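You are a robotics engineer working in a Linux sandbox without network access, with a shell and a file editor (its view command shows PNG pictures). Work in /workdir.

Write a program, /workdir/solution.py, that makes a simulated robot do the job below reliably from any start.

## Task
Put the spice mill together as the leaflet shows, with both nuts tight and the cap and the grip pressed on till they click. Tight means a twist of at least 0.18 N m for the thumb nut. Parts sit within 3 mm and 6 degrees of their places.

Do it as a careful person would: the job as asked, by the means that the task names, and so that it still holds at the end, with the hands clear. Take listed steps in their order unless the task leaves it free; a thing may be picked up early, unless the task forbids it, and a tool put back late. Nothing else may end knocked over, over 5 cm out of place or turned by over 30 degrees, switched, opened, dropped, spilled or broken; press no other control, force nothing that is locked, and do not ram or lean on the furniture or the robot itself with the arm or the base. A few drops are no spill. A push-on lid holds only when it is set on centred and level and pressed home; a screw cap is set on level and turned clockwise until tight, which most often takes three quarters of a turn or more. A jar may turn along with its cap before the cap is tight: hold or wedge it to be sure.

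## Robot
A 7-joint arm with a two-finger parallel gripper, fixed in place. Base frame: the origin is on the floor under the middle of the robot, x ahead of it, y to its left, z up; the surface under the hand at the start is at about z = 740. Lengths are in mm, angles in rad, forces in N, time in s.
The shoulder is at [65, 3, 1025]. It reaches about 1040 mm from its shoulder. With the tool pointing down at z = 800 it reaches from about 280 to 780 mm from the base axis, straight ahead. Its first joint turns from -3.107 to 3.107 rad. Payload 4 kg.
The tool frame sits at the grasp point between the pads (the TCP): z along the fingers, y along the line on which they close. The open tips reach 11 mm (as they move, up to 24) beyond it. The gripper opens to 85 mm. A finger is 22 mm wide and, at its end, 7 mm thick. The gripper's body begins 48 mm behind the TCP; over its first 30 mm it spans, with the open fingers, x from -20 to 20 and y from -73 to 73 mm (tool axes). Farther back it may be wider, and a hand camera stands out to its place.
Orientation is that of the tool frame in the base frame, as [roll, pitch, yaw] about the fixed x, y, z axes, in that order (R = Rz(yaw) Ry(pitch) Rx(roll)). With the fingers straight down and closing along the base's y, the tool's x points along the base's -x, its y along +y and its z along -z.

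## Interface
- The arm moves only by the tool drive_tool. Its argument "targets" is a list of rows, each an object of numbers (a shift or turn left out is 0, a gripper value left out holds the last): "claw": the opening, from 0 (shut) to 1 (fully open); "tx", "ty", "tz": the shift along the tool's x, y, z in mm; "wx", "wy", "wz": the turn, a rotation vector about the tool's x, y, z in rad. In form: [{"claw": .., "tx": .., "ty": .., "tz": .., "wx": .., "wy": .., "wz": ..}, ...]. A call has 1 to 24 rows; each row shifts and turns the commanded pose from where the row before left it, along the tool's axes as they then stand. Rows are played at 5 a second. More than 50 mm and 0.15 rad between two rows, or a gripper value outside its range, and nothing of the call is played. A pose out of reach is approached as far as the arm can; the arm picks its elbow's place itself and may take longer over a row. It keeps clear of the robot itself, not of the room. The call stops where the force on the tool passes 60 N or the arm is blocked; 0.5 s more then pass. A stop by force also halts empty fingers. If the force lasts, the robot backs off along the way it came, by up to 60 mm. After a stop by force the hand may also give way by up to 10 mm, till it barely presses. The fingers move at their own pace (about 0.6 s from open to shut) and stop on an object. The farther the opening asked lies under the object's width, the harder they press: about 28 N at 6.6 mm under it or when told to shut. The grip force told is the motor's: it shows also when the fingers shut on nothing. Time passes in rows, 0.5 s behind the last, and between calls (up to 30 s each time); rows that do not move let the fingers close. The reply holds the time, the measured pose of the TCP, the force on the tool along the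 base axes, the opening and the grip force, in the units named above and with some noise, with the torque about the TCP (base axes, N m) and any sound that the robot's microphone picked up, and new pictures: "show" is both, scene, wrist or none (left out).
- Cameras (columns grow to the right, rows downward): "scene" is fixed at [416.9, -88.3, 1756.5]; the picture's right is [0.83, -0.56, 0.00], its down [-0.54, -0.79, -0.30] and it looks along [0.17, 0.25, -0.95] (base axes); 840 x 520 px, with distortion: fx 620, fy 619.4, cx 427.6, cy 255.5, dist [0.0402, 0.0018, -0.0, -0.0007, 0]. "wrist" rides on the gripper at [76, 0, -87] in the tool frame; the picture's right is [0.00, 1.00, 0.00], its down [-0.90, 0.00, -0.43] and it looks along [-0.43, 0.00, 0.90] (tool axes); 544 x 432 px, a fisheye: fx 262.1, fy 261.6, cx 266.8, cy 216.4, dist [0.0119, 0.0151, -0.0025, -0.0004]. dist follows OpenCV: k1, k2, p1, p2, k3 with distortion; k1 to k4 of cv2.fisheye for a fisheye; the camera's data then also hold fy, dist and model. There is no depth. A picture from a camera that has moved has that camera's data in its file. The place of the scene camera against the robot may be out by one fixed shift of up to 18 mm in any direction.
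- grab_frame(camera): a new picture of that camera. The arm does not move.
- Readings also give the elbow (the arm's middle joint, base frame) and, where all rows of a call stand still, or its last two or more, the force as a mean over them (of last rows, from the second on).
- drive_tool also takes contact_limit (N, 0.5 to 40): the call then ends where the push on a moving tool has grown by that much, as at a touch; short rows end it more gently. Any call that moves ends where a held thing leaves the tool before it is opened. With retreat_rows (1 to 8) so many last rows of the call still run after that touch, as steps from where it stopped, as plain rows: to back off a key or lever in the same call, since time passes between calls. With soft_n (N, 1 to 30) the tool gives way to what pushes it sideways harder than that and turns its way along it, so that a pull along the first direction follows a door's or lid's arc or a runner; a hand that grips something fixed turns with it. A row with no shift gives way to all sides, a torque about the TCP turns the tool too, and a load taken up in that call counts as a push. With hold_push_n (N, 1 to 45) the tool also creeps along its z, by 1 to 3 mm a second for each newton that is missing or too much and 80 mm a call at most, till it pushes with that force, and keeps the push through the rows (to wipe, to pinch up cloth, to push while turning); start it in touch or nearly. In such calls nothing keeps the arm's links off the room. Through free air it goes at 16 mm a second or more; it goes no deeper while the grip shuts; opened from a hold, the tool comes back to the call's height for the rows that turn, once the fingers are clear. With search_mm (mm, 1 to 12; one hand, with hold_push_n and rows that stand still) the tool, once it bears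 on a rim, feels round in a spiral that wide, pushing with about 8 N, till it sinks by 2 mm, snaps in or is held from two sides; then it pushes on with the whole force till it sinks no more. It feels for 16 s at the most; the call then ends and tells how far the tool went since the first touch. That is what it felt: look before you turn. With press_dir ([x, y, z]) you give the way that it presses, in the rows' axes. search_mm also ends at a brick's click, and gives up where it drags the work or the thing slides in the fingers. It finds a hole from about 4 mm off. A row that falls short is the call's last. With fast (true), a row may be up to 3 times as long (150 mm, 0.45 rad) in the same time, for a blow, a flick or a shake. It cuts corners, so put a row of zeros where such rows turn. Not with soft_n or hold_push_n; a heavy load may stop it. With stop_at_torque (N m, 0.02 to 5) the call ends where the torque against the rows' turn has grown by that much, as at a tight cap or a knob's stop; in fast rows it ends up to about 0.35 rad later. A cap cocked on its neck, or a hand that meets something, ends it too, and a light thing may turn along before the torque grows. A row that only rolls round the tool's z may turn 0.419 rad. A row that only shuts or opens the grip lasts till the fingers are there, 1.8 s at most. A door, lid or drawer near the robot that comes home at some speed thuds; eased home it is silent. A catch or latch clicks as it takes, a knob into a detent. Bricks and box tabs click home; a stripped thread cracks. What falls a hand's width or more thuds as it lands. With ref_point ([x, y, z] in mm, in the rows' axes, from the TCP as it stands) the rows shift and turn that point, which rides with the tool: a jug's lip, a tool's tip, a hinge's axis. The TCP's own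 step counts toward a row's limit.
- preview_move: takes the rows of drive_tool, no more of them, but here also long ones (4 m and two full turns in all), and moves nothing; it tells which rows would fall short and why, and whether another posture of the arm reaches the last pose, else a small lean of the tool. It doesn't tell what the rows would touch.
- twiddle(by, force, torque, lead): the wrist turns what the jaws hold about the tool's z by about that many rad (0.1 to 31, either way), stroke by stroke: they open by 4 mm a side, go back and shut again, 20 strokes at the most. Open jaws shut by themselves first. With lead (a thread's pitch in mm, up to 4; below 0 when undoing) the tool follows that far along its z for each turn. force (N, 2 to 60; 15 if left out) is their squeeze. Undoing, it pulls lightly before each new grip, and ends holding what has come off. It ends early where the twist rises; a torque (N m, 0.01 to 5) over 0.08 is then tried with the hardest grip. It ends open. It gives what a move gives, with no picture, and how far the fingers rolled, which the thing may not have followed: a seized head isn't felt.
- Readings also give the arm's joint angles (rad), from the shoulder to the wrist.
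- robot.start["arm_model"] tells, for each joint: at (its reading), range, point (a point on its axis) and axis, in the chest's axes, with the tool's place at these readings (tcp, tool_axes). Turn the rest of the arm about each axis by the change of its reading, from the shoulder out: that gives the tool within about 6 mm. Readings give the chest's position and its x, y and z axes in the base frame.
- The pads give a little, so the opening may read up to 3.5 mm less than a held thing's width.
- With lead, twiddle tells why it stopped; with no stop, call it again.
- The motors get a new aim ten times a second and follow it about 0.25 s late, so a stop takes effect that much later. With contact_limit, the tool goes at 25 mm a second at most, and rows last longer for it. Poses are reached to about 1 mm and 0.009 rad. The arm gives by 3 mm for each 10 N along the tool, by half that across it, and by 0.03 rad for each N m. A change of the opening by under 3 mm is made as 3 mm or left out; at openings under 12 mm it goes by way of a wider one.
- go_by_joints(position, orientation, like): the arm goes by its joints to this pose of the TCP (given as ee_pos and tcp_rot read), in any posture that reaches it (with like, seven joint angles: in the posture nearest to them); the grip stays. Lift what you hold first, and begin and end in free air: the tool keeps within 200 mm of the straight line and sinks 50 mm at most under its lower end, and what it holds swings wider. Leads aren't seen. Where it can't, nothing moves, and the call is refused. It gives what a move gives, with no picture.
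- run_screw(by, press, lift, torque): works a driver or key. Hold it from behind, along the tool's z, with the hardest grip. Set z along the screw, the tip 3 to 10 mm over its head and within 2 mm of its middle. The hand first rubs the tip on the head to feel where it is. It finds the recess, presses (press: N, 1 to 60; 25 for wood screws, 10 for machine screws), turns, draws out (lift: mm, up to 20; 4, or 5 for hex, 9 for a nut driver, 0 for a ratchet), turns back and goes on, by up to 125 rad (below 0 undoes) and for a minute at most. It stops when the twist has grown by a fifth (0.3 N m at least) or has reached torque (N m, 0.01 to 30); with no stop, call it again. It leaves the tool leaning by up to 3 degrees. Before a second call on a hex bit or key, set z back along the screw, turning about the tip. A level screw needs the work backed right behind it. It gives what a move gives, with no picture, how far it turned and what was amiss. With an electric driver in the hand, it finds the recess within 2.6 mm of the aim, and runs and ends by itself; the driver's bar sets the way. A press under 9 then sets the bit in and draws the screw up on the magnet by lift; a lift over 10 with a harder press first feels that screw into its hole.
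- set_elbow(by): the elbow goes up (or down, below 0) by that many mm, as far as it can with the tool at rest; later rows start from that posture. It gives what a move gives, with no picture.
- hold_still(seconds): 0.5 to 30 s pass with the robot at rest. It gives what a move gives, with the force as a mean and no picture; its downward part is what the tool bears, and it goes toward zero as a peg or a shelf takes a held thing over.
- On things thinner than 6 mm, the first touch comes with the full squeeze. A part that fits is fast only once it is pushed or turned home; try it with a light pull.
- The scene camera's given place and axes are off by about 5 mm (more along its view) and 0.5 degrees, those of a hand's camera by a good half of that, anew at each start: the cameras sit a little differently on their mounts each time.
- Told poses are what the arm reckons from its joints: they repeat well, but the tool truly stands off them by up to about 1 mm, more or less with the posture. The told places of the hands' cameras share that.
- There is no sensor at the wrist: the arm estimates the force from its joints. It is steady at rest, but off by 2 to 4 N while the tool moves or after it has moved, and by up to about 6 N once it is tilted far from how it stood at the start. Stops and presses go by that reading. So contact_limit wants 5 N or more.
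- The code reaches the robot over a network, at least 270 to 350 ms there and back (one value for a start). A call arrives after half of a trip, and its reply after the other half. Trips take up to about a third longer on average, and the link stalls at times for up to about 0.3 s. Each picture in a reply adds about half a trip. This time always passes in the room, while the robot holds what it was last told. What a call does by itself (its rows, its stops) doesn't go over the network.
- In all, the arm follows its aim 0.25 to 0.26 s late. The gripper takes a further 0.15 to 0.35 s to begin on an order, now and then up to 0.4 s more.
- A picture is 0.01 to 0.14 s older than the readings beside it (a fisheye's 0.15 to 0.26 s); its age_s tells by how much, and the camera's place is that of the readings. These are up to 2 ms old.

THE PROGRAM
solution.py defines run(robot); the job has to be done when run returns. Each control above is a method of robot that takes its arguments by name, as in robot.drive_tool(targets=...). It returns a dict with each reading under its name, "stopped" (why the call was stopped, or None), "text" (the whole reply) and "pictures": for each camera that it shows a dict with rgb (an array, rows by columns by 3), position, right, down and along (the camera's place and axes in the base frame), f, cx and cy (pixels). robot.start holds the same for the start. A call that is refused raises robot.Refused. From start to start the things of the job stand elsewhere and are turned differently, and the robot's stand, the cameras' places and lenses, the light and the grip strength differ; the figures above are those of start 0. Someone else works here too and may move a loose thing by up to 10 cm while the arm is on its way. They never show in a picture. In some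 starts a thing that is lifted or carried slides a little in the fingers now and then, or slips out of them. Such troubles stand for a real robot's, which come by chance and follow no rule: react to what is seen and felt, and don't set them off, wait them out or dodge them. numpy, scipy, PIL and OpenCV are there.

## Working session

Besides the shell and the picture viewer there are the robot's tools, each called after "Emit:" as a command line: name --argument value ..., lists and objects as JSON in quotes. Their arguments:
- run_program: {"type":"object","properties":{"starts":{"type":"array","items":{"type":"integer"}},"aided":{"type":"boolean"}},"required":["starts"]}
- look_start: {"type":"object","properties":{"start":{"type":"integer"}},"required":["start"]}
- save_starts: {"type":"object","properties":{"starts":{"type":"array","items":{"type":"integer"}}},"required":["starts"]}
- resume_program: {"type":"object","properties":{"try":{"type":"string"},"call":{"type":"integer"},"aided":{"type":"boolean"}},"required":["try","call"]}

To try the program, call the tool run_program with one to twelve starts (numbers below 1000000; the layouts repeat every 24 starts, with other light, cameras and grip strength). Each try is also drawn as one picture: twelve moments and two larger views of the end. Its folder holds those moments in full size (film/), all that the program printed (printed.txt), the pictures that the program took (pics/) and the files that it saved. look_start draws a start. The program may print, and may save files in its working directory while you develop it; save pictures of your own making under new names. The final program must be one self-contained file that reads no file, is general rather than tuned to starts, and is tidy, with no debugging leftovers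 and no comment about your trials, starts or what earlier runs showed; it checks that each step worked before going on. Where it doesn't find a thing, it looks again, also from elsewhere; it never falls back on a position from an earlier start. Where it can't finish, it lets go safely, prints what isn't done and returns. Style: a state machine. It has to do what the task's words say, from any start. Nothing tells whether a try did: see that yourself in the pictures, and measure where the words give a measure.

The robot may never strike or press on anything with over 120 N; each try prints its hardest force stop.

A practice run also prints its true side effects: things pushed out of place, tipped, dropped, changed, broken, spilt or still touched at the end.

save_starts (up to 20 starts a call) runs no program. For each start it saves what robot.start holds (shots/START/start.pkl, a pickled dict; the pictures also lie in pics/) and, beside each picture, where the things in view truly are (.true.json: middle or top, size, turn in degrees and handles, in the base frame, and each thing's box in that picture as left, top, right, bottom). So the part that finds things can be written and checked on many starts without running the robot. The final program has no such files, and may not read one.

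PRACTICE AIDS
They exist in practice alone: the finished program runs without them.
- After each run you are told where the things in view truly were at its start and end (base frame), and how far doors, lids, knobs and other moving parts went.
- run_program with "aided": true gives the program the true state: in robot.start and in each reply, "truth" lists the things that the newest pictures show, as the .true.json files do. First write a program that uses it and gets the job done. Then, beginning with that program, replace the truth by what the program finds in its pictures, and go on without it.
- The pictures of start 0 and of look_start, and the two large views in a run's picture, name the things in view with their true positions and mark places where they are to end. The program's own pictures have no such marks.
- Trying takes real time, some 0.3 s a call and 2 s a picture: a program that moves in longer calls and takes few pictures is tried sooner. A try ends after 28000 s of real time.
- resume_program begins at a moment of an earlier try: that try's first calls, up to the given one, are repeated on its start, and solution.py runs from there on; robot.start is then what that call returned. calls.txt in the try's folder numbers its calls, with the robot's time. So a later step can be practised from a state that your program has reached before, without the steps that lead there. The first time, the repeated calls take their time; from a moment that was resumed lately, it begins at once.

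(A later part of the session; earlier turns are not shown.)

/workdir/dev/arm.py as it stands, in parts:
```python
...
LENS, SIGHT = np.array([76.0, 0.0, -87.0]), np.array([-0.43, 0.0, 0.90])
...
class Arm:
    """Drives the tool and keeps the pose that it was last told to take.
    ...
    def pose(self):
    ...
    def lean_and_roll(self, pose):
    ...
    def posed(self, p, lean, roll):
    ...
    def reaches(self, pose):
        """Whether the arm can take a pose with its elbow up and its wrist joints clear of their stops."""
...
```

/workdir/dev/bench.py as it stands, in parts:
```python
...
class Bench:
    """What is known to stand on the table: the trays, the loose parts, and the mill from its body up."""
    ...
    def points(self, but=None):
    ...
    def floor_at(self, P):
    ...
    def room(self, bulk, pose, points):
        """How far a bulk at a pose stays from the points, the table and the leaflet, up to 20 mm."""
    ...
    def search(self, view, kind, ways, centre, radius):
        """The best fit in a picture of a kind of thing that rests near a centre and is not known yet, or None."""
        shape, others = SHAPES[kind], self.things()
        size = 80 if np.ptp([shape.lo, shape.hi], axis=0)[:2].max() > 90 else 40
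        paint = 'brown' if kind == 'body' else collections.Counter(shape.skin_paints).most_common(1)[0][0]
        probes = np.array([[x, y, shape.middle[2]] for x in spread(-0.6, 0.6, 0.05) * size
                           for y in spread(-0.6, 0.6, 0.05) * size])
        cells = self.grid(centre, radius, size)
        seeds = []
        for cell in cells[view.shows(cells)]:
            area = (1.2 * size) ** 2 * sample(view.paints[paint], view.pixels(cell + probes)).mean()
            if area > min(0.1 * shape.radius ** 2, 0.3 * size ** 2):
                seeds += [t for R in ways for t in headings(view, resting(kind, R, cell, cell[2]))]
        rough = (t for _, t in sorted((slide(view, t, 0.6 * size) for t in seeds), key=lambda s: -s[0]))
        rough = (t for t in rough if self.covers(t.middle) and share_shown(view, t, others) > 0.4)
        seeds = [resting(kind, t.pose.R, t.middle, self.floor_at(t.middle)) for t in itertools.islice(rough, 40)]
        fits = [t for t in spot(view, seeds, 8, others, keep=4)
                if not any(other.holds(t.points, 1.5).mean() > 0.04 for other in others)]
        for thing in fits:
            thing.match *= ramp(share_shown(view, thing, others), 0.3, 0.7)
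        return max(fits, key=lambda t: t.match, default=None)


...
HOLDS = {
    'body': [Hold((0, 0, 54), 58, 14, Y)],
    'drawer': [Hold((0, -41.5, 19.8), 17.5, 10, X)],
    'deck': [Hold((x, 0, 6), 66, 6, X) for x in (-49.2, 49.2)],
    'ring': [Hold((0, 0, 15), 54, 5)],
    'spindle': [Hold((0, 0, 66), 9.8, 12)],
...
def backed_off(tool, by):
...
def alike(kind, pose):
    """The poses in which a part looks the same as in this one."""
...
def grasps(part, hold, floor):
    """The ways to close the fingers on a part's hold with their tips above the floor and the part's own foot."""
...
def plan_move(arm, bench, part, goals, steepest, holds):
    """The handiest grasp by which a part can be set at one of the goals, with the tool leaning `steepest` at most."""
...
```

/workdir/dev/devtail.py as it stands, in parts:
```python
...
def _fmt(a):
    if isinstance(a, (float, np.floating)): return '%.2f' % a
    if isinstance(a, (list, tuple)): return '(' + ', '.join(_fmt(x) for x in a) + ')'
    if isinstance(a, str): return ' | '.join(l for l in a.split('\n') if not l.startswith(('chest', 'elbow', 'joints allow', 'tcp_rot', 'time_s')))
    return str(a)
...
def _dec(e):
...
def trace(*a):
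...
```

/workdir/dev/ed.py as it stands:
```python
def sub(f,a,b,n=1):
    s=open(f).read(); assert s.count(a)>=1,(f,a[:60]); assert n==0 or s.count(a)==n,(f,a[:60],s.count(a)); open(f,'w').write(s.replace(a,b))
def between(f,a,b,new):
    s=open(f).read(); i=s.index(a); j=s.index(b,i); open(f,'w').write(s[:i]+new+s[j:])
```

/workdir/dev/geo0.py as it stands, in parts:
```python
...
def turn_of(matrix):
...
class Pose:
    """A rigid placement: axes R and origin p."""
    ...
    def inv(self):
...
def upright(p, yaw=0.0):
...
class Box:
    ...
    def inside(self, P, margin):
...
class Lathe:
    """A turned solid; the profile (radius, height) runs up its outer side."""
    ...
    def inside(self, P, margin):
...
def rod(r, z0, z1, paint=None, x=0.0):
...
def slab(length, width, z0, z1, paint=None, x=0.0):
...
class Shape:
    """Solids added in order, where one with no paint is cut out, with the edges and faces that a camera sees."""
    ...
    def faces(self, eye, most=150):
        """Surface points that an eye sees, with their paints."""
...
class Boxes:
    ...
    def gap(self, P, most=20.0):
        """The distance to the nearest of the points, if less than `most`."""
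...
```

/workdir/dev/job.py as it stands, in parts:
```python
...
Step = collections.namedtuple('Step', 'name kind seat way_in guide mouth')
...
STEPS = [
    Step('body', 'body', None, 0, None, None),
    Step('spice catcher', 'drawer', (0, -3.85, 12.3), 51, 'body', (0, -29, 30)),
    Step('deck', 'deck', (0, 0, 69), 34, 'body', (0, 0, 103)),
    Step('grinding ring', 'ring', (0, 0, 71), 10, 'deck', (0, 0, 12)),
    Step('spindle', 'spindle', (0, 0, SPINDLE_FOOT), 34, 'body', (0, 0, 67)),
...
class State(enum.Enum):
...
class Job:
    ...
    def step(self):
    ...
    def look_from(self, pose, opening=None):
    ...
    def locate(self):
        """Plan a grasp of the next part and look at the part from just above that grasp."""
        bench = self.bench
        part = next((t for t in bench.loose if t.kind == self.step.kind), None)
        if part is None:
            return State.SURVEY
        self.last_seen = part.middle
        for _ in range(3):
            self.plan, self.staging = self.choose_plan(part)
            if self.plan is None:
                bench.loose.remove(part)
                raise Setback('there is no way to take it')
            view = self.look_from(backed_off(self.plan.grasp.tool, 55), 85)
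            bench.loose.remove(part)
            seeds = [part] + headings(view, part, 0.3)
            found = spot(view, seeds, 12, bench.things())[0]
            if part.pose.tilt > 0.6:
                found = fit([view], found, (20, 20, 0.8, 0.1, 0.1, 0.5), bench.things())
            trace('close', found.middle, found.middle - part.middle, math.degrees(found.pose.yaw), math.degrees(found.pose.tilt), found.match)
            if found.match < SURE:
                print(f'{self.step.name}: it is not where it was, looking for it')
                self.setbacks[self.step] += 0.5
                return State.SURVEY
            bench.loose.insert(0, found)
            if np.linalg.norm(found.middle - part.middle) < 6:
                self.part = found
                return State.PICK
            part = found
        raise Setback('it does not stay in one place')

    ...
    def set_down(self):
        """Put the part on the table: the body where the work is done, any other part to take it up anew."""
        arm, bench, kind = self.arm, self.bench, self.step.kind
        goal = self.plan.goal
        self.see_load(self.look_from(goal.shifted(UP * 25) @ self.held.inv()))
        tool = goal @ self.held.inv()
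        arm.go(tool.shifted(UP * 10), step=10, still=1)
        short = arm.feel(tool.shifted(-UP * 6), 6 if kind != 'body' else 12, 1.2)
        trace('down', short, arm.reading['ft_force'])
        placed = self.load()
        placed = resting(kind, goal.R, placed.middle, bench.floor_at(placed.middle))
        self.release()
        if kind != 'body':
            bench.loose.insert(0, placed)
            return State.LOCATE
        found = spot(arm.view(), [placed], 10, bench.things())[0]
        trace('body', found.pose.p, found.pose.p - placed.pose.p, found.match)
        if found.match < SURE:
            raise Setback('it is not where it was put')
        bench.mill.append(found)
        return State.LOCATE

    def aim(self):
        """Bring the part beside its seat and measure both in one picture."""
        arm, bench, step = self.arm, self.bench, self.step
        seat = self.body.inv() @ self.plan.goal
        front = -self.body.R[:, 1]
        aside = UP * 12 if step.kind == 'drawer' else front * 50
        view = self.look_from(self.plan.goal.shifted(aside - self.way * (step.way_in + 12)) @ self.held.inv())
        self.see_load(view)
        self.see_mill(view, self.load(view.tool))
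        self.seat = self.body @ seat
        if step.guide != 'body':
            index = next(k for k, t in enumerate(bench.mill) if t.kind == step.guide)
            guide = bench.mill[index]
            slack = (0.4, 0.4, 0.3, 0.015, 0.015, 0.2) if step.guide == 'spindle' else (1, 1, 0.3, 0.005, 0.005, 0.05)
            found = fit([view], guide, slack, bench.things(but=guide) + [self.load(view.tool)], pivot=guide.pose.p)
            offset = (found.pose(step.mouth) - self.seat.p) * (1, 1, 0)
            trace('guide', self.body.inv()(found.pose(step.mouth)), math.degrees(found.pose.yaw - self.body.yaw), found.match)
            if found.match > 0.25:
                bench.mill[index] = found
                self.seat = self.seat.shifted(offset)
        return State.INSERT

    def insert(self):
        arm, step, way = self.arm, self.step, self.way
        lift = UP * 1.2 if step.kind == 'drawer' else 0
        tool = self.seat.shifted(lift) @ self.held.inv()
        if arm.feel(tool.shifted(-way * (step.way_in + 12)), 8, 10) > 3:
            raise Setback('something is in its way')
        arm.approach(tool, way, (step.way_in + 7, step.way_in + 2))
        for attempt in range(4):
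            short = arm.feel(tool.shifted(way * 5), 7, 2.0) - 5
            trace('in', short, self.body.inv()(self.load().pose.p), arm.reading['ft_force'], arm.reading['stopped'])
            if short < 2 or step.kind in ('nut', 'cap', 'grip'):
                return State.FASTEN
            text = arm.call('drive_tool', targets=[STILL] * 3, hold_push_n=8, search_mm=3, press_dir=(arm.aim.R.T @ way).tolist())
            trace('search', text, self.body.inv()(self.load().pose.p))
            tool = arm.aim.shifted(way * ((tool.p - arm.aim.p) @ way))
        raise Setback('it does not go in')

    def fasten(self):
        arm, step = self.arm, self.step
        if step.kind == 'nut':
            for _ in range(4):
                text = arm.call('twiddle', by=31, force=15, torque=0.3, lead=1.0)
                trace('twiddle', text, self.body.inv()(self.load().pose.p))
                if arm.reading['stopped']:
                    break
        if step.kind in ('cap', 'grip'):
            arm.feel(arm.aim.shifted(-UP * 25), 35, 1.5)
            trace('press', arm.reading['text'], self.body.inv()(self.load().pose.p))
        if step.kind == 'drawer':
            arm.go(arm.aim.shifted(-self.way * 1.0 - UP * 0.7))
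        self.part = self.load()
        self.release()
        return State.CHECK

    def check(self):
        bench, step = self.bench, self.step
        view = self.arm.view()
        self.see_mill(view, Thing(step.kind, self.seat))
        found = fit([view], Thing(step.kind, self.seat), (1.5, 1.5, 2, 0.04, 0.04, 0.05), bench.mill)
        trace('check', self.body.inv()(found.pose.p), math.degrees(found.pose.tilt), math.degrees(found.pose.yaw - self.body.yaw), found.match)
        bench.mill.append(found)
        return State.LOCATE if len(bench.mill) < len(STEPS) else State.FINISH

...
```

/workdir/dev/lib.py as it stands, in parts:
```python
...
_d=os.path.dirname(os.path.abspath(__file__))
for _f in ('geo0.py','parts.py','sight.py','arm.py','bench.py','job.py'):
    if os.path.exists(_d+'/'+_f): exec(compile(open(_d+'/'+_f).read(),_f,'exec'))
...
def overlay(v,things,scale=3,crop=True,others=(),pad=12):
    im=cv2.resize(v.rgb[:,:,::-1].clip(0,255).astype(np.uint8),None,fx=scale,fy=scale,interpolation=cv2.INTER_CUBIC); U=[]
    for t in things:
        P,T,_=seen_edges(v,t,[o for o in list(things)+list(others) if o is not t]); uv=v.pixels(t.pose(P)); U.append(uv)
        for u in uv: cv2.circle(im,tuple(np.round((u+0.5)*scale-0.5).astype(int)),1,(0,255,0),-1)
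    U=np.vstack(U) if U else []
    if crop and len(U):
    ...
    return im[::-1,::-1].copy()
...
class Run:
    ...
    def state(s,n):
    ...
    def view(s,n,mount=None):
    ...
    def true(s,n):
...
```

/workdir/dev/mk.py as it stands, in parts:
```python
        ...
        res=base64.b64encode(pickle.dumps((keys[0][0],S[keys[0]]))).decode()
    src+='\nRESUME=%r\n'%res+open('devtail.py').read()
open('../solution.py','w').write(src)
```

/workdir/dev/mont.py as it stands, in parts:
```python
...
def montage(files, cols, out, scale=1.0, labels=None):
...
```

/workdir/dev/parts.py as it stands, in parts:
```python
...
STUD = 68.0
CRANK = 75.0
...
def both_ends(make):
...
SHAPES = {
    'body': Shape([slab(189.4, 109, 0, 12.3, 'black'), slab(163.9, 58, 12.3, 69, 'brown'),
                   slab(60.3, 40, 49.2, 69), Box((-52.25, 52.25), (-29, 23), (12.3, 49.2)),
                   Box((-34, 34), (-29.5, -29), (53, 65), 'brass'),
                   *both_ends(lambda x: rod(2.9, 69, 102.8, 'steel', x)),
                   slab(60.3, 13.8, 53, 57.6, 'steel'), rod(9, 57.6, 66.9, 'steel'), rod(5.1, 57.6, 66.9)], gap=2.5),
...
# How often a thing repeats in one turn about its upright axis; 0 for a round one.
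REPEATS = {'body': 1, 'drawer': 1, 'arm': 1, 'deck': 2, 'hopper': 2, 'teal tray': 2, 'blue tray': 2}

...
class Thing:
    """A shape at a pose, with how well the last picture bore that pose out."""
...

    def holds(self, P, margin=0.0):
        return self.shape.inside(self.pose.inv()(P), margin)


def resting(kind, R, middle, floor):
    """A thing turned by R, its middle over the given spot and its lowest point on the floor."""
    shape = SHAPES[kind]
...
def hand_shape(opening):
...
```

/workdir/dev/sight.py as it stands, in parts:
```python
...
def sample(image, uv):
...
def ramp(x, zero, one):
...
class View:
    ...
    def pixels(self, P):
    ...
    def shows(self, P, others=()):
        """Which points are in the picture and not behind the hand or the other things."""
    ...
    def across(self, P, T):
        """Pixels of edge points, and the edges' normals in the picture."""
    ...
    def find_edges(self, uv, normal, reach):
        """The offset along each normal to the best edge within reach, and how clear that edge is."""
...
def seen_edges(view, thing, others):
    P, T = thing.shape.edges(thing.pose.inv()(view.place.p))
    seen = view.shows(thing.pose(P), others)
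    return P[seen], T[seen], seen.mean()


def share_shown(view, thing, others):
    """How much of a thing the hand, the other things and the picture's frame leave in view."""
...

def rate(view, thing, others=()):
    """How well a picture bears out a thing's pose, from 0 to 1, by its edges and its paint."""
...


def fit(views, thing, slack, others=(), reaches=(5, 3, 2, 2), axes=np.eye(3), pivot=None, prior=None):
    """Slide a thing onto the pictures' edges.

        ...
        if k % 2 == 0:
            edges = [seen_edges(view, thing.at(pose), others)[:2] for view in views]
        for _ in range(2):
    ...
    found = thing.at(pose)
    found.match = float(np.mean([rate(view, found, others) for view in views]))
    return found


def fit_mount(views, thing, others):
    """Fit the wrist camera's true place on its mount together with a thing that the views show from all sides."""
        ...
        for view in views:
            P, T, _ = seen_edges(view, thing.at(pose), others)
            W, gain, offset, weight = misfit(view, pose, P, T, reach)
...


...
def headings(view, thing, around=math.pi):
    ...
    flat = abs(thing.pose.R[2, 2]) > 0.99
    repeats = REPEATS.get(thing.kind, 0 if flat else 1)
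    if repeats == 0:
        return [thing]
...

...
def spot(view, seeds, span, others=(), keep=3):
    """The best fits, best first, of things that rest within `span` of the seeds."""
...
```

```bash
cd /workdir/dev; cat > tr.sh <<'E'
#!/bin/bash
# tr.sh run [from-pattern] : compact trace
f=$(ls -d ../runs/$1* | head -1)/trace.txt
sed -n "/${2:-LOCATE body}/,\$p" $f | grep -v -E "${X:-== (PICK|AIM|INSERT|FASTEN|CHECK|SET_DOWN)}" | sed -E 's/stopped in row [0-9]+: the force on the tool changed by as much as was asked.*/TOUCH/; s/  +/ /g; s/\[ /[/g' | cut -c1-${W:-260}
E
chmod +x tr.sh; ./tr.sh 011
```

```text
[9] == LOCATE body t=57 cpu=22
[10] close [595.16 13.02 791.92] [0.41 -0.07 0.52] -13.62 0.01 0.75
[10] grasp [595.16 13.02 801.25] ([-0. 0. 0.], -0.26) 76 True ([0. 0. 0.], -1.57)
[12] leg 8 [0.64 -1.43 0.65] (0.20, 1.50, 2.20)
[13] leg 0 [0.14 -0.42 0.85] (0.20, 0.80, 2.80)
[14] closed 0.92 [-0.23 -0. 0.85] 57.90 21.70 (0.90, 3.50, 2.80)
[16] load [-0.08 -0.43 0.27] [-0.01 0.01 0.01] 0.72
[18] down 6.86 (0.50, 1.30, -13.20)
[20] body [562.87 43.19 740.64] [-0.35 -0.25 0.64] 0.77
[20] == LOCATE spice catcher t=90 cpu=23
[21] close [661.75 340.85 762.15] [-0.26 -0.36 0.46] -88.76 0.02 0.65
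[21] grasp [628.2 340.12 781.46] ([0. -0.08 0. ], -0.52) 35.50 False ([0.01 -0.08 0. ], -0.00)
[23] leg 8 [-0.76 0.2 -3.43] (0.30, 0.40, 2.10)
[24] leg 0 [0.3 -0.62 0.54] (0.30, 1.10, 1.70)
[25] closed 0.41 [-0.33 -0. 0.52] 17.90 21.30 (0.00, 1.20, 2.10)
[28] load [-0.21 0.59 0.22] [0. -0.01 -0.01] 0.48
[28] mill [563.18 43.03 740.66] [0.31 -0.16 0.01] -0.00 0.64
[30] leg 58 [-0.38 0.64 0.48] (-1.70, 0.00, 1.00)
[31] leg 53 [0.14 -0.38 0.49] (-1.80, 0.30, 1.00)
[33] in -2.09 [0.53 -1.75 13.62] (-7.00, -0.50, 2.10) None
[36] mill [563.49 43.4 740.61] [0.31 0.37 -0.05] 0.02 0.69
[36] check [0.49 -0.99 12.23] 0.96 0.18 0.00
[36] == LOCATE deck t=130 cpu=24
[37] close [758.84 304.13 755.59] [-0.38 0.81 -0.06] -88.69 0.02 0.77
[37] grasp [758.07 254.89 764.9 ] ([0. -0.15 0. ], -0.33) 84 False ([0.01 -0.15 0. ], 0.10)
[39] leg 8 [0.13 -0.57 0.39] (-0.40, 0.20, 1.50)
[40] leg 0 [0.03 0.01 -0.5 ] (-0.30, 1.40, 1.50)
[41] closed -0.50 [0.04 0. -0.5 ] 63.40 21.50 (-0.60, 3.40, 3.20)
[44] load [0.88 -0.51 0.31] [0. 0.01 0.01] 0.51
[44] mill [563.95 43.37 740.59] [0.46 -0.03 -0.02] 0.01 0.79
[46] leg 41 [0.49 0.2 0.56] (-0.50, 0.30, -0.40)
[47] leg 36 [-0.01 -0.4 0.06] (-0.60, 0.00, 0.00)
[48] in 0.56 [0.18 -0.78 69.43] (-0.90, 0.60, 1.60) TOUCH
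[50] mill [563.67 43.62 740.56] [-0.28 0.25 -0.03] -0.09 0.78
[50] check [0.59 -0.34 69.52] 0.68 0.09 0.56
[50] == LOCATE grinding ring t=167 cpu=25
[51] close [578.61 238.64 754.78] [0.55 -0.38 0.15] -4.31 0.00 0.84
[51] grasp [578.61 238.64 776.37] ([0. 0. 0.], 0.02) 72 False ([-0. -0. 0.], -0.26)
[53] leg 8 [-0.81 -0.44 -1.17] (0.50, -0.60, 1.90)
[54] leg 0 [-0.01 -0.34 1.03] (1.10, -0.50, 2.60)
[55] closed 1.04 [0.15 -0. 1.03] 53.80 21.50 (0.90, -0.60, 2.60)
[57] load [0.56 0.64 0.07] [-0. 0.02 0. ] 0.54
[57] mill [563.34 43.28 740.47] [-0.33 -0.33 -0.08] 0.08 0.69
[57] guide [0.55 -0.36 81.36] 0.06 0.77
[59] leg 17 [0.16 0.48 0.43] (0.20, 0.20, 1.20)
[60] leg 12 [-0.14 -0.12 -0.57] (0.90, 0.90, 1.50)
[61] in 0.83 [1.01 0.1 71.84] (-0.60, 0.40, 2.90) TOUCH
[63] mill [562.95 43.41 740.4 ] [-0.39 0.13 -0.08] -0.07 0.75
[63] check [0.7 0.41 70.98] 0.86 45.08 0.60
[63] == LOCATE spindle t=198 cpu=26
[64] close [663.29 231.52 804.59] [-0.9 1.2 0.02] 1.93 0.01 0.71
[64] grasp [663.29 231.52 824.39] ([-0. -0. 0.], -0.07) 27.80 False ([-0. -0. 0.], -0.00)
[66] leg 8 [0.71 -0.02 -1.99] (0.00, -0.50, 2.10)
[67] leg 0 [0.51 -0.12 0.11] (1.30, 0.00, 1.70)
[68] closed 0.17 [-0.45 -0. 0.11] 9.90 21.80 (0.50, 0.60, 1.80)
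[70] load [-0.44 0.24 0.02] [-0. -0.02 -0. ] 0.44
[70] mill [563.9 43.27 740.41] [0.95 -0.14 0.02] 0.14 0.78
[72] leg 41 [-0.99 0.69 2.05] (-0.60, 0.40, -0.20)
[73] leg 36 [0.51 0.09 -0.25] (-1.00, 0.10, 0.40)
[74] in 10.04 [0.8 -0.46 67.65] (-0.90, 0.10, 1.70) TOUCH
[75] stopped: drive_tool stopped in row 3: it sank and bears again, or is held from two sides; the commanded pose is now the measured one
[75] search ee_pos: [562.8, 47.2, 875.7] | ft_force: [-1.1, -1.0, 1.4] | mean force: [-0.84, -0.5, 6.87] | moment: [-0.04, -0.24, -0.02] | opening: 9.9 | grip_force: 22.0 | joint angles: [0.204, 0.618, 0.152, 1.576, -0.073, 0.935, 0.047] | the tool went since 
[76] in -2.25 [-1.27 -1.21 55.39] (-2.40, -0.90, 6.50) None
[78] mill [562.88 43.53 740.4 ] [-1.02 0.26 -0.02] -0.04 0.76
[78] check [-0.09 0.5 56.8 ] 0.27 74.33 0.68
[78] == LOCATE hopper t=240 cpu=27
[79] close [748.9 -220.73 766.75] [-0.79 -2.27 -0.02] -90.58 0.01 0.28
[79] == SURVEY hopper t=244 cpu=27
[80] search hopper ([749.57 -218.34 766.84], 0.74, 0.00)
[80] == LOCATE hopper t=247 cpu=28
[81] close [749.15 -217.67 767.11] [-0.42 0.67 0.27] 89.26 0.00 0.57
[81] grasp [748.25 -217.41 792.68] ([-0.02 -0.08 0. ], 0.03) 75.90 False ([-0.01 -0.08 0. ], -0.26)
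[83] leg 8 [0.37 0.34 -0.35] (-0.40, 0.40, 2.90)
[84] leg 0 [-0.05 0.21 -0.48] (-0.70, 0.00, 3.00)
[85] closed -0.46 [0.14 0. -0.47] 56.00 22.20 (-0.80, 0.00, 2.40)
[88] load [0.13 0.96 0.13] [-0. -0.01 -0. ] 0.71
[88] mill [563.94 42.82 740.46] [1.06 -0.72 0.06] -0.04 0.84
[88] guide [-0.35 -0. 168.8 ] 78.30 0.03
[90] leg 94 [0.14 -0.92 0.54] (-1.20, 0.60, 0.30)
[91] leg 89 [-0.56 0.38 -0.36] (0.20, 0.70, 0.60)
[93] in 1.25 [-0.94 -0.91 92.24] (0.60, -1.60, 2.30) TOUCH
[95] mill [563.29 43.73 740.45] [-0.65 0.92 -0.01] -0.01 0.79
[95] check [0. -0.54 91.7 ] 0.16 180.07 0.63
[95] == LOCATE first thumb nut t=290 cpu=29
[95] SETBACK there is no way to take it
[95] == RECOVER first thumb nut t=290 cpu=36
```

```bash
cd /workdir/dev; cat > t6.py <<'E'
from lib import *
r=Run('011_start3'); st=r.state(95)
print([(t.kind,t.middle) for t in st['bench']['loose']])
b=Bench(); vars(b).update(st['bench']); a=Arm.__new__(Arm); vars(a).update(st['arm'])
part=[t for t in b.loose if t.kind=='nut'][0]
G=list(grasps(part,HOLDS['nut'][0],b.floor_at(part.middle))); print(len(G), sorted(set(round(w,2) for g,w in G)))
print(part.pose.R, part.pose.p)
for t in r.true(95): print(t['name'],t['size'],t['foot_top_z'])
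E
python t6.py; S=1.3 python show.py 011 70 79 88 95
```

```text
[('cover', array([ 660.32, -157.08,  749.67])), ('arm', array([ 567.17, -174.52,  755.59])), ('grip', array([ 493.37, -216.56,  753.33])), ('nut', array([576.27, 317.36, 751.83])), ('collar', array([ 659.26, -237.5 ,  749.44])), ('cap', array([ 658.46, -297.51,  753.1 ]))]
360 [0.0, 0.08, 0.15, 0.22, 0.3, 0.4, 0.55, 1.0]
[[ 0.97 -0.24  0.  ]
 [ 0.24  0.97 -0.  ]
 [-0.    0.    1.  ]] [576.27 317.36 744.58]
spice mill body [190.0, 110.0, 104.0] [740.0, 843.0]
spice catcher [102.0, 69.0, 34.0] [754.0, 788.0]
mill deck [164.0, 58.0, 22.0] [810.0, 832.0]
grinding ring [54.0, 54.0, 20.0] [812.0, 832.0]
grinding spindle [26.0, 26.0, 120.0] [796.0, 916.0]
brass hopper [162.0, 58.0, 44.0] [832.0, 876.0]
hopper cover [58.0, 58.0, 10.0] [745.0, 755.0]
red collar [24.0, 24.0, 10.0] [745.0, 755.0]
crank arm [96.0, 22.0, 22.0] [745.0, 767.0]
thumb nut [26.0, 26.0, 15.0] [745.0, 760.0]
thumb nut [26.0, 26.0, 15.0] [745.0, 760.0]
spindle cap [18.0, 18.0, 17.0] [745.0, 762.0]
crank grip [28.0, 28.0, 34.0] [736.0, 770.0]
teal mill tray [240.0, 270.0, 18.0] [740.0, 758.0]
blue mill tray [240.0, 270.0, 12.0] [740.0, 752.0]
```

View /workdir/dev/m1.png

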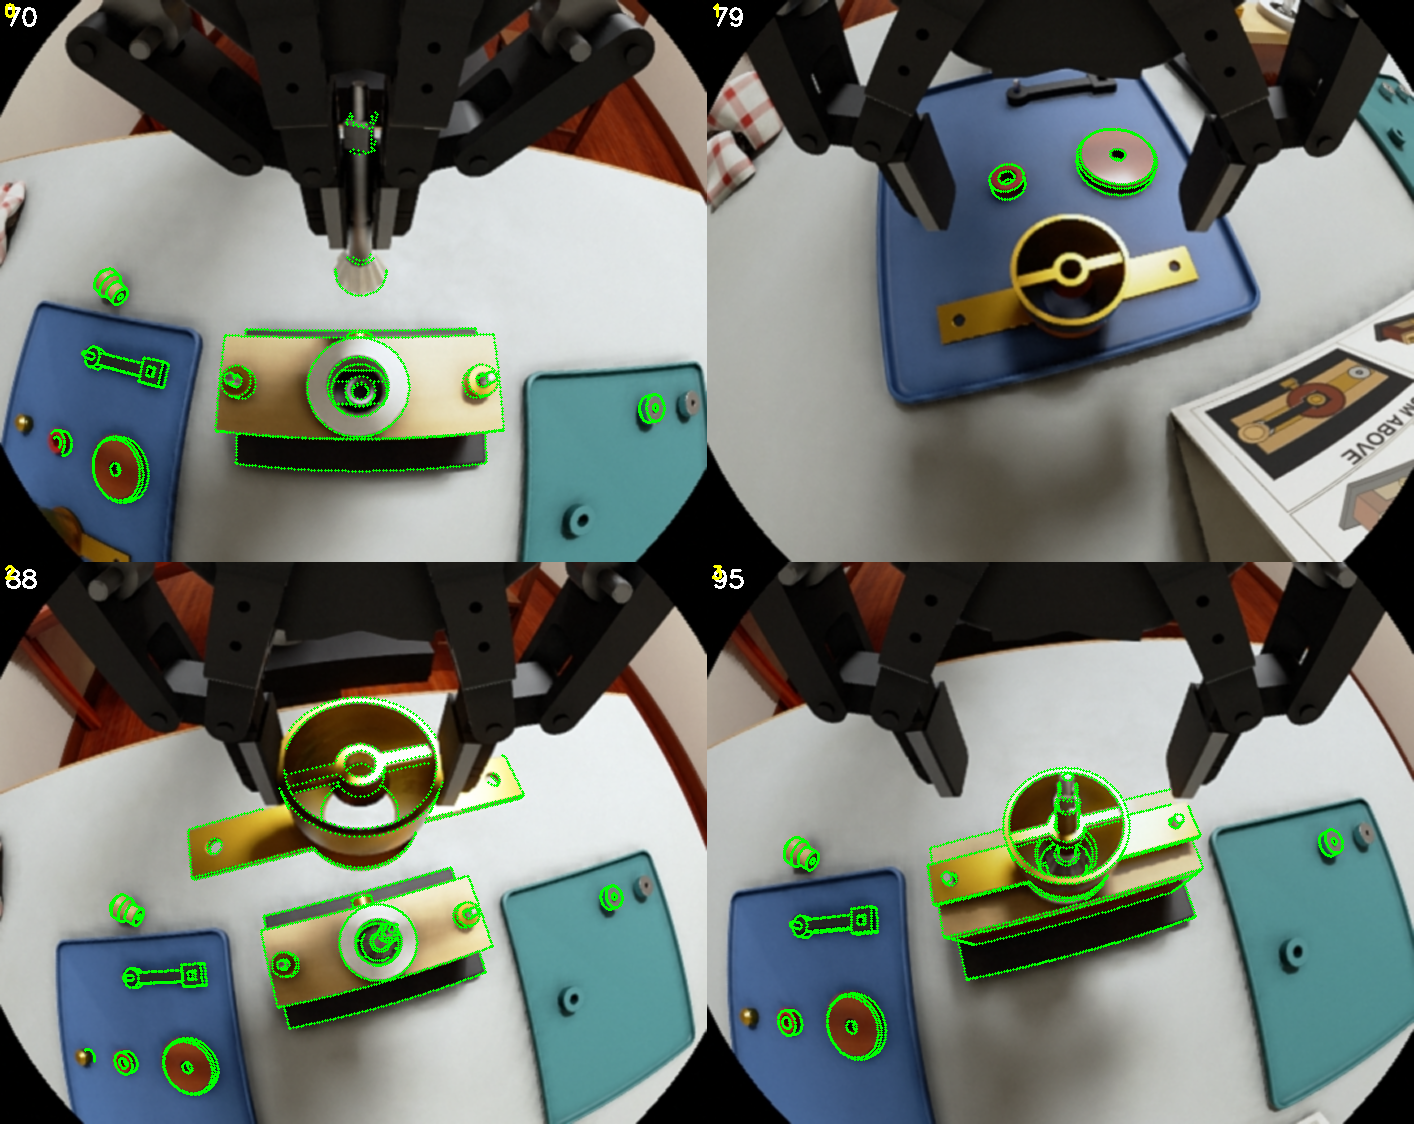

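```bash
cd /workdir/dev; cat >> t6.py <<'E'
print('--')
body=b.mill[0].pose; others=b.points(but=part)
g=[g for g,w in G if w==0][0]
for goal in alike('nut',body@upright(STEPS[6].seat))[::3]:
    tool=goal@g.held.inv(); print(tool.p,a.lean_and_roll(tool),[a.reaches(p) for p in (tool,backed_off(tool,55))],[hand_shape(o).gap(tool.inv()(others)) for o in (25,43)],b.room(hand_shape(25),tool,others[:0]))
print([(t.kind,t.pose.p,t.pose.tilt) for t in b.mill])
E
python t6.py | sed -n '/^--/,$p'
```

```text
--
[557.51 111.57 864.95] (array([-0.,  0.,  0.]), -0.13543005744388248) [True, True] [5.28053475917293, 3.471509665006515] 20.0
[557.51 111.57 864.95] (array([-0.,  0.,  0.]), 0.6499679608283553) [True, True] [5.290018017604891, 7.1341052255133945] 20.0
[557.51 111.57 864.95] (array([-0.,  0.,  0.]), 1.4353660494756966) [True, True] [5.298549835419614, 11.372782790405859] 20.0
[557.51 111.57 864.95] (array([-0.,  0.,  0.]), 2.220764252289676) [True, True] [5.289256418920651, 7.124565526848483] 20.0
[557.51 111.57 864.95] (array([-0.,  0.,  0.]), 3.0061625461805246) [False, False] [5.280442365715977, 3.471509665006522] 20.0
[557.51 111.57 864.95] (array([-0.,  0.,  0.]), -2.491624452476546) [False, False] [5.289911647614215, 7.133998146662179] 20.0
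[557.51 111.57 864.95] (array([-0.,  0.,  0.]), -1.7062262143345566) [True, True] [5.2984475408421545, 11.372718399772157] 20.0
[557.51 111.57 864.95] (array([-0.,  0.,  0.]), -0.9208280903534973) [True, True] [5.289241052655122, 7.124457279782265] 20.0
[('body', array([563.29,  43.73, 740.45]), 0.000653909787386804), ('drawer', array([562.35,  43.17, 752.68]), 0.01626917611964984), ('deck', array([563.1 ,  43.18, 809.81]), 0.010060193621687311), ('ring', array([563.76,  43.12, 811.43]), 0.014825777919704328), ('spindle', array([563.79,  43.9 , 797.25]), 0.0048882524397073895), ('hopper', array([562.76,  43.74, 832.14]), 0.0027477920284977187)]
```

```bash
cd /workdir/dev; cat > t6.py <<'E'
from lib import *
r=Run('011_start3'); st=_dec(r.states[95,'LOCATE']) if 0 else None
import lib
st=lib._dec(r.states[95,'LOCATE'])
b=Bench(); vars(b).update(st['bench']); a=Arm.__new__(Arm); vars(a).update(st['arm'])
for part in [t for t in b.loose if t.kind=='nut']:
  body=b.mill[0].pose; others=b.points(but=part)
  G=list(grasps(part,HOLDS['nut'][0],b.floor_at(part.middle))); print(len(G),part.pose.p)
  g=[g for g,w in G if w==0][0]
  print(g.tool.p,[hand_shape(o).gap(g.tool.inv()(others)) for o in (25,43)],hand_shape(43).gap(g.tool.inv()(part.points)),b.room(hand_shape(25),g.tool,others[:0]),b.room(hand_shape(43),g.tool,others[:0]))
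  p=plan_move(a,b,part,alike('nut',body@upright(STEPS[6].seat)),0.02,HOLDS['nut']); print(p and p.grasp.tool.p)
E
python t6.py
```

```text
360 [576.19 317.26 744.58]
[576.19 317.26 774.43] [0.0, 6.970881194584786] 8.864328159334946 5.859599913489774 7.71967460336964
None
360 [576.27 317.36 744.58]
[576.27 317.36 774.43] [0.0, 6.750239274798677] 8.864328159334832 5.858669366150139 7.718818699324288
None
```

```bash
cd /workdir/dev; python - <<'E'
from ed import *
between('sight.py','def rate(','def fit(','''def paint_match(view, thing, others):
    """How well a picture shows a thing's paints where its faces should be, from 0 to 1."""
    F, paints = thing.shape.faces(thing.pose.inv()(view.place.p))
    seen = view.shows(thing.pose(F), others)
    if not seen.any():
        return 0.0
    uv, paints = view.pixels(thing.pose(F[seen])), paints[seen]
    likeness = [sample(view.paints[p], uv[paints == p]) for p in set(paints)]
    worst = min([a.mean() for a in likeness if len(a) >= 4], default=1.0)
    return float(ramp(np.concatenate(likeness).mean(), 0.1, 0.65) * ramp(worst, -0.2, 0.25))


def rate(view, thing, others=()):
    """How well a picture bears out a thing's pose, from 0 to 1, mainly by its edges."""
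    P, T, _ = seen_edges(view, thing, others)
    if len(P) < 20:
        return 0.0
    uv, normal = view.across(thing.pose(P), T @ thing.pose.R.T)
    offset, clear = view.find_edges(uv, normal, 2)
    edges = np.mean(np.sqrt(clear) * np.exp(-0.5 * (offset / 0.7) ** 2))
    return float(edges * (0.7 + 0.3 * paint_match(view, thing, others)))


''')
sub('sight.py',"    return P[seen], T[seen], seen.mean()\n","    return P[seen], T[seen]\n")
sub('sight.py',"P, T, _ = seen_edges","P, T = seen_edges",2)
sub('sight.py',"others)[:2] for view","others) for view")
sub('lib.py',"P,T,_=seen_edges","P,T=seen_edges")
sub('parts.py',"""        return self.shape.inside(self.pose.inv()(P), margin)
""","""        return self.shape.inside(self.pose.inv()(P), margin)

    def overlaps(self, other):
        return other.holds(self.pose(self.shape.skin_points - 1.5 * self.shape.skin_normals)).mean() > 0.04
""")
sub('parts.py',"def holds(self, P, margin=0.0):\n        return self.shape.inside(self.pose.inv()(P), margin)","def holds(self, P):\n        return self.shape.inside(self.pose.inv()(P))")
between('bench.py',"        fits = [t for t in spot(view, seeds, 8","        return max(fits",'''        fits = [t for t in spot(view, seeds, 8, others, keep=4) if not any(t.overlaps(other) for other in others)]
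        for thing in fits:
            thing.match *= ramp(share_shown(view, thing, others), 0.3, 0.7) * paint_match(view, thing, others)
''')
E
cat > t8.py <<'E'
from lib import *
import lib
r=Run('011_start3'); st=r.state(4); b0=[t for t in st['bench']['loose'] if t.kind=='body'][0]; o=[t for t in st['bench']['loose'] if t is not b0]
V=[r.view(n,Pose()) for n in (5,6,7,8,9)]
N=(20,28,36,44,50,57,63,70,78,88,95)
W={n:r.view(n,Pose()) for n in N}
def body(base,top,stud,L=189.4,Wd=109,l=163.9,w=58):
    return Shape([slab(L, Wd, 0, base, 'black'), slab(l, w, base, top, 'brown'),
                   slab(60.3, 40, 49.7, top), Box((-52.25, 52.25), (-29, 23), (base, 49.7)),
                   Box((-34, 34), (-29.5, -29), (53.5, 65.5), 'brass'),
                   *both_ends(lambda x: rod(2.9, top, stud, 'steel', x)),
                   slab(60.3, 13.8, 53, top-11.4, 'steel'), rod(9, top-11.4, top-2.1, 'steel'), rod(5.1, top-11.4, top-2.1)], gap=2.5)
for args in [(12.3,69,102.8),(12.3,69.7,103.3),(13,69.7,103.3),(13.7,69.7,103.3),(13.7,69.7,103.3,189.6,109.6,163.7,57.7)]:
    SHAPES['body']=body(*args)
    m,t=fit_mount(V,Thing('body',upright([*b0.pose.p[:2],740],b0.pose.yaw)),o)
    out=[]
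    for n in N:
        v=W[n]; v.place=v.told@m; s=r.state(n); mill=s['bench']['mill']; oth=mill[1:]
        if s['job']['held'] is not None: oth=oth+[Thing(STEPS[len(mill)].kind,v.tool@s['job']['held'])]
        f=fit([v],Thing('body',upright([563.3,43.4,740],mill[0].pose.yaw)),(3,3,2,.001,.001,.03),oth); out.append([*f.pose.p,f.match])
    out=np.array(out); print(args,'mount',m.p,turn_of(m.R)*1000,round(t.match,3),'mean',out.mean(0),'sd',out.std(0))
print(out)
E
python t8.py
```

```text
(12.3, 69, 102.8) mount [0.11 1.08 0.63] [0.38 1.32 0.7 ] 0.631 mean [563.34  43.32 740.47   0.76] sd [0.39 0.26 0.36 0.06]
(12.3, 69.7, 103.3) mount [0.14 1.38 0.14] [0.17 0.92 0.17] 0.636 mean [563.23  43.39 740.68   0.76] sd [0.35 0.26 0.39 0.06]
(13, 69.7, 103.3) mount [0.11 1.26 0.06] [-0.63  1.16  0.86] 0.655 mean [563.2   43.34 740.31   0.76] sd [0.35 0.26 0.38 0.06]
(13.7, 69.7, 103.3) mount [ 0.13  1.34 -0.01] [-0.34  1.13 -0.21] 0.655 mean [563.2   43.42 740.04   0.75] sd [0.35 0.23 0.43 0.06]
(13.7, 69.7, 103.3, 189.6, 109.6, 163.7, 57.7) mount [0.14 1.61 0.22] [ 0.97  1.11 -0.49] 0.652 mean [563.11  43.45 739.65   0.76] sd [0.3  0.2  0.67 0.08]
[[562.98  43.45 740.83   0.71]
 [562.86  43.53 740.21   0.63]
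 [563.11  43.42 740.37   0.62]
 [563.47  43.51 740.31   0.78]
 [563.23  43.61 739.65   0.82]
 [562.93  43.39 739.     0.69]
 [562.81  43.47 739.59   0.76]
 [563.57  43.29 738.84   0.79]
 [562.7   43.56 739.56   0.81]
 [563.63  42.93 739.     0.88]
 [562.97  43.74 738.78   0.85]]
```

```bash
cd /workdir/dev; python - <<'E'
from ed import *
between('parts.py',"    'body': Shape(","    'drawer': Shape","""    'body': Shape([slab(189.4, 109.2, 1.5, 13.5, 'black'), slab(163.8, 57.9, 13.5, 69.7, 'brown'),
                   slab(60.3, 40, 49.7, 69.7), Box((-52.25, 52.25), (-29, 23), (13.5, 49.7)),
                   Box((-34, 34), (-29.5, -28.9), (53.5, 65.5), 'brass'),
                   *both_ends(lambda x: rod(2.9, 69.7, 103.3, 'steel', x)), *both_ends(lambda x: rod(5, 0, 1.5, 'black', x)),
                   slab(60.3, 13.8, 53, 58.3, 'steel'), rod(9, 58.3, 67.6, 'steel'), rod(5.1, 58.3, 67.6)], gap=2.5),
""")
between('job.py',"SPINDLE_FOOT =","SEARCH_ORDER","""STEPS = [
    Step('body', 'body', None, 0, None, None),
    Step('spice catcher', 'drawer', (0, -3, 13.8), 52, 'body', (0, -29, 30)),
    Step('deck', 'deck', (0, 0, 69.8), 34, 'body', (0, 0, 103)),
    Step('grinding ring', 'ring', (0, 0, 71.8), 10, 'deck', (0, 0, 12)),
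    Step('spindle', 'spindle', (0, 0, 56), 36, 'body', (0, 0, 67)),
    Step('hopper', 'hopper', (0, 0, 91.8), 85, 'spindle', (0, 0, 112)),
    Step('first thumb nut', 'nut', (-STUD, 0, 95.7), 8, 'body', (-STUD, 0, 103)),
    Step('second thumb nut', 'nut', (STUD, 0, 95.7), 8, 'body', (STUD, 0, 103)),
    Step('hopper cover', 'cover', (0, 0, 135.8), 41, 'spindle', (0, 0, 112)),
    Step('red collar', 'collar', (0, 0, 145.8), 31, 'spindle', (0, 0, 112)),
    Step('crank arm', 'arm', (0, 0, 155.8), 21, 'spindle', (0, 0, 112)),
    Step('spindle cap', 'cap', (0, 0, 165.7), 11, 'spindle', (0, 0, 112)),
    Step('crank grip', 'grip', (CRANK, 0, 165.7), 13, 'arm', (CRANK, 0, 19)),
]
""")
E
cat > t6.py <<'E'
from lib import *
r=Run('011_start3'); ims=[]
SHAPES['square']=Shape([rod(4.9, 85, 100, 'steel'), slab(7.2, 7.2, 100, 109, 'steel'), Lathe([(2.85, 109), (2.85, 117), (1.6, 120)], 'steel')], gap=0.6)
for n in (64,70,78,88,95):
    v=r.view(n); s=r.state(n); j=s['job']
    t=[t for t in s['bench']['loose']+s['bench']['mill'] if t.kind=='spindle']; pose=t[0].pose if t else v.tool@j['held']
    out=[]
    for a in range(0,90,10):
        q=Thing('square',pose@upright((0,0,0),math.radians(a)-pose.yaw)); f=fit([v],q,(1,1,.3,.001,.001,.05),reaches=(3,2)); out.append((round(math.degrees(f.pose.yaw)),round(f.match,2)))
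    print(n,out)
    c=v.pixels(pose((0,0,105))).astype(int); im=v.rgb[c[1]-30:c[1]+30,c[0]-30:c[0]+30,::-1].astype(np.uint8); ims.append(cv2.resize(im,None,fx=4,fy=4,interpolation=cv2.INTER_CUBIC)[::-1,::-1].copy())
montage(ims,5,'m1.png')
E
python t6.py
```

```text
64 [(1, 0.65), (8, 0.62), (20, 0.55), (31, 0.58), (39, 0.56), (50, 0.53), (60, 0.56), (70, 0.53), (82, 0.58)]
70 [(1, 0.52), (10, 0.41), (20, 0.36), (29, 0.4), (40, 0.31), (50, 0.34), (60, 0.38), (71, 0.53), (80, 0.44)]
78 [(-2, 0.62), (10, 0.52), (21, 0.56), (29, 0.58), (39, 0.55), (51, 0.55), (60, 0.54), (73, 0.63), (79, 0.67)]
88 [(2, 0.54), (10, 0.57), (19, 0.55), (29, 0.51), (40, 0.46), (51, 0.59), (58, 0.57), (71, 0.55), (79, 0.48)]
95 [(0, 0.57), (9, 0.6), (20, 0.53), (30, 0.52), (41, 0.55), (51, 0.54), (60, 0.56), (71, 0.57), (81, 0.61)]
```

View /workdir/dev/m1.png

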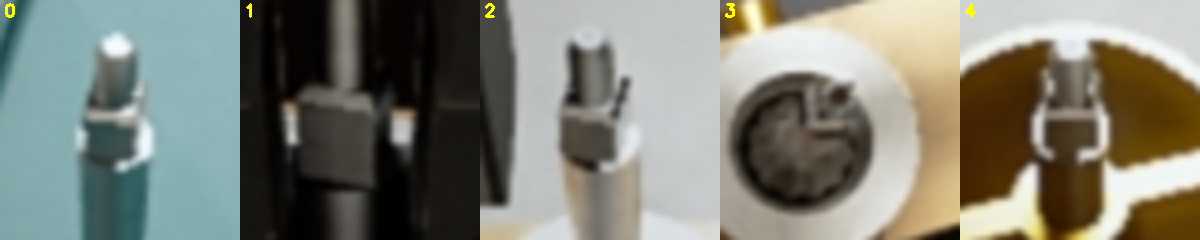

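```bash
cd /workdir/dev; python - <<'E'
from ed import *
sub('parts.py',"'deck': 2, 'hopper': 2,","'deck': 2, 'hopper': 2, 'spindle': 4,")
sub('sight.py',"    repeats = REPEATS.get(thing.kind, 0 if flat else 1)\n","    repeats = REPEATS.get(thing.kind, 0) if flat else 1\n")
sub('job.py',"""            trace('close',""","""            elif part.kind == 'spindle':
                found.pose = upright(found.pose.p, bench.trays['teal tray'].pose.yaw)
            trace('close',""")
sub('job.py',"(0.4, 0.4, 0.3, 0.015, 0.015, 0.2)","(0.4, 0.4, 0.3, 0.015, 0.015, 0.01)")
sub('job.py',"(1.5, 1.5, 2, 0.04, 0.04, 0.05)","(1.5, 1.5, 2, 0.04, 0.04, 0.02)")
sub('job.py',"""        bench.mill.append(found)
        return State.LOCATE if""","""        bench.mill.append(found)
        if step.kind == 'collar':
            R = self.arm.posed(self.body.p, np.zeros(3), 0.0).R
            self.look_from(Pose(self.body((0, 0, 235)) - R @ LENS, R), 85)
        return State.LOCATE if""")
sub('job.py',"""            trace('search', text, self""","""            trace('search', text[text.find('the tool went'):], self""")
sub('job.py',"trace('twiddle', text,","trace('twiddle', text[text.find('moment'):],")
sub('job.py',"trace('press', arm.reading['text'],","trace('press', arm.reading['ft_force'], arm.reading['stopped'],")
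sub('devtail.py',"'tcp_rot', 'time_s'","'tcp_rot', 'time_s', 'joint an'")
E
python mk.py
```

```text
(no output)
```

Emit:
run_program --starts '[3,0,9]'

```text
start 3: the program ran to its end; ended at 114 s after 28 calls; force stops 0; side effects: none; picture: runs/012_start3/film.png
truly, at the start (base frame, mm): spice mill body middle [594.0, 14.0, 792.0], turned -13.0 degrees; spice catcher middle [660.0, 342.0, 762.0], turned -88.0 degrees; mill deck middle [758.0, 305.0, 756.0], turned -88.0 degrees; grinding ring middle [578.0, 240.0, 755.0], turned -88.0 degrees; grinding spindle middle [663.0, 232.0, 805.0], turned -88.0 degrees; brass hopper middle [748.0, -216.0, 767.0], turned -90.0 degrees; hopper cover middle [659.0, -156.0, 750.0], turned -90.0 degrees; red collar middle [658.0, -236.0, 750.0], turned -90.0 degrees; crank arm middle [567.0, -174.0, 756.0], turned -90.0 degrees; thumb nut middle [573.0, 380.0, 752.0], turned -88.0 degrees; thumb nut middle [575.0, 318.0, 752.0], turned -88.0 degrees; spindle cap middle [658.0, -296.0, 753.0], turned -90.0 degrees; crank grip middle [493.0, -216.0, 753.0], turned 60.0 degrees; teal mill tray middle [666.0, 303.0, 749.0], turned -88.0 degrees
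truly, at the end (base frame, mm): spice mill body middle [562.0, 46.0, 792.0], turned -85.0 degrees; spice catcher middle [653.0, 341.0, 762.0], turned -89.0 degrees; mill deck middle [758.0, 305.0, 756.0], turned -88.0 degrees; grinding ring middle [578.0, 240.0, 755.0], turned -88.0 degrees; grinding spindle middle [663.0, 232.0, 805.0], turned -88.0 degrees; brass hopper middle [748.0, -216.0, 767.0], turned -90.0 degrees; hopper cover middle [659.0, -156.0, 750.0], turned -90.0 degrees; red collar middle [658.0, -236.0, 750.0], turned -90.0 degrees; crank arm middle [567.0, -174.0, 756.0], turned -90.0 degrees; thumb nut middle [573.0, 380.0, 752.0], turned -88.0 degrees; thumb nut middle [575.0, 318.0, 752.0], turned -88.0 degrees; spindle cap middle [658.0, -296.0, 753.0], turned -90.0 degrees; crank grip middle [493.0, -216.0, 753.0], turned 60.0 degrees; teal mill tray middle [666.0, 303.0, 749.0], turned -88.0 degrees; spice mill leaflet middle [927.0, 30.0, 873.0], turned -90.0 degrees
spice catcher: stopped in row 1: the held thing left the tool; the commanded pose is now the measured one

start 0: the program ran to its end; ended at 308 s after 85 calls; force stops 0; side effects: mill spindle is still touched; picture: runs/012_start0/film.png
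truly, at the start (base frame, mm): spice mill body middle [618.0, 80.0, 792.0], turned -61.0 degrees; spice catcher middle [668.0, 382.0, 762.0], turned -93.0 degrees; mill deck middle [762.0, 337.0, 756.0], turned -93.0 degrees; grinding ring middle [578.0, 286.0, 755.0], turned -93.0 degrees; grinding spindle middle [662.0, 272.0, 805.0], turned -93.0 degrees; brass hopper middle [754.0, -172.0, 767.0], turned -92.0 degrees; hopper cover middle [665.0, -109.0, 750.0], turned -92.0 degrees; red collar middle [663.0, -189.0, 750.0], turned -92.0 degrees; crank arm middle [571.0, -194.0, 756.0], turned -62.0 degrees; thumb nut middle [585.0, 426.0, 752.0], turned -93.0 degrees; thumb nut middle [582.0, 364.0, 752.0], turned -93.0 degrees; spindle cap middle [661.0, -249.0, 753.0], turned -92.0 degrees; crank grip middle [491.0, -104.0, 753.0], turned 49.0 degrees; blue mill tray middle [662.0, -169.0, 746.0], turned -92.0 degrees
truly, at the end (base frame, mm): spice mill body middle [552.0, 90.0, 792.0], turned -80.0 degrees; spice catcher middle [540.0, 88.0, 771.0], turned -80.0 degrees; mill deck middle [553.0, 89.0, 821.0], turned -80.0 degrees; grinding ring middle [553.0, 89.0, 822.0], turned 25.0 degrees; grinding spindle middle [555.0, 93.0, 856.0], turned -81.0 degrees; brass hopper middle [754.0, -172.0, 767.0], turned -92.0 degrees; hopper cover middle [665.0, -109.0, 750.0], turned -92.0 degrees; red collar middle [663.0, -189.0, 750.0], turned -92.0 degrees; crank arm middle [571.0, -194.0, 756.0], turned -62.0 degrees; thumb nut middle [585.0, 426.0, 752.0], turned -93.0 degrees; thumb nut middle [582.0, 364.0, 752.0], turned -93.0 degrees; spindle cap middle [661.0, -249.0, 753.0], turned -92.0 degrees; crank grip middle [491.0, -104.0, 753.0], turned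 49.0 degrees; teal mill tray middle [671.0, 342.0, 749.0], turned -93.0 degrees; blue mill tray middle [662.0, -169.0, 746.0], turned -92.0 degrees; spice mill leaflet middle [927.0, 80.0, 873.0], turned -90.0 degrees
spindle: it does not go in

start 9: the program ran to its end; ended at 79 s after 16 calls; force stops 0; side effects: mill body is still touched; picture: runs/012_start9/film.png
truly, at the start (base frame, mm): spice mill body middle [574.0, -469.0, 792.0], turned -150.0 degrees; spice catcher middle [770.0, -245.0, 762.0], turned -135.0 degrees; mill deck middle [810.0, -341.0, 756.0], turned -135.0 degrees; grinding ring middle [639.0, -255.0, 755.0], turned -135.0 degrees; grinding spindle middle [692.0, -322.0, 805.0], turned -135.0 degrees; brass hopper middle [441.0, -682.0, 767.0], turned -135.0 degrees; hopper cover middle [420.0, -576.0, 750.0], turned -135.0 degrees; red collar middle [363.0, -632.0, 750.0], turned -135.0 degrees; crank arm middle [322.0, -560.0, 756.0], turned -146.0 degrees; thumb nut middle [737.0, -156.0, 752.0], turned -135.0 degrees; thumb nut middle [694.0, -200.0, 752.0], turned -135.0 degrees; spindle cap middle [321.0, -675.0, 753.0], turned -135.0 degrees; crank grip middle [255.0, -516.0, 753.0], turned -10.0 degrees
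truly, at the end (base frame, mm): spice mill body middle [569.0, -463.0, 792.0], turned -151.0 degrees; spice catcher middle [770.0, -245.0, 762.0], turned -135.0 degrees; mill deck middle [810.0, -341.0, 756.0], turned -135.0 degrees; grinding ring middle [639.0, -255.0, 755.0], turned -135.0 degrees; grinding spindle middle [692.0, -322.0, 805.0], turned -135.0 degrees; brass hopper middle [441.0, -682.0, 767.0], turned -135.0 degrees; hopper cover middle [420.0, -576.0, 750.0], turned -135.0 degrees; red collar middle [363.0, -632.0, 750.0], turned -135.0 degrees; crank arm middle [322.0, -560.0, 756.0], turned -146.0 degrees; thumb nut middle [737.0, -156.0, 752.0], turned -135.0 degrees; thumb nut middle [694.0, -200.0, 752.0], turned -135.0 degrees; spindle cap middle [321.0, -675.0, 753.0], turned -135.0 degrees; crank grip middle [255.0, -516.0, 753.0], turned -10.0 degrees; spice mill leaflet middle [747.0, -634.0, 873.0], turned -135.0 degrees; blue mill tray middle [376.0, -617.0, 746.0], turned -135.0 degrees; teal mill tray middle [745.0, -276.0, 749.0], turned -135.0 degrees
body: the arm did not get there
```

```bash
cd /workdir/dev; X='== (PICK|AIM|INSERT|FASTEN|CHECK|SET_DOWN)|leg|mill' W=600 ./tr.sh 012_start3 "LOCATE first"
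```

```text
(no output)
```

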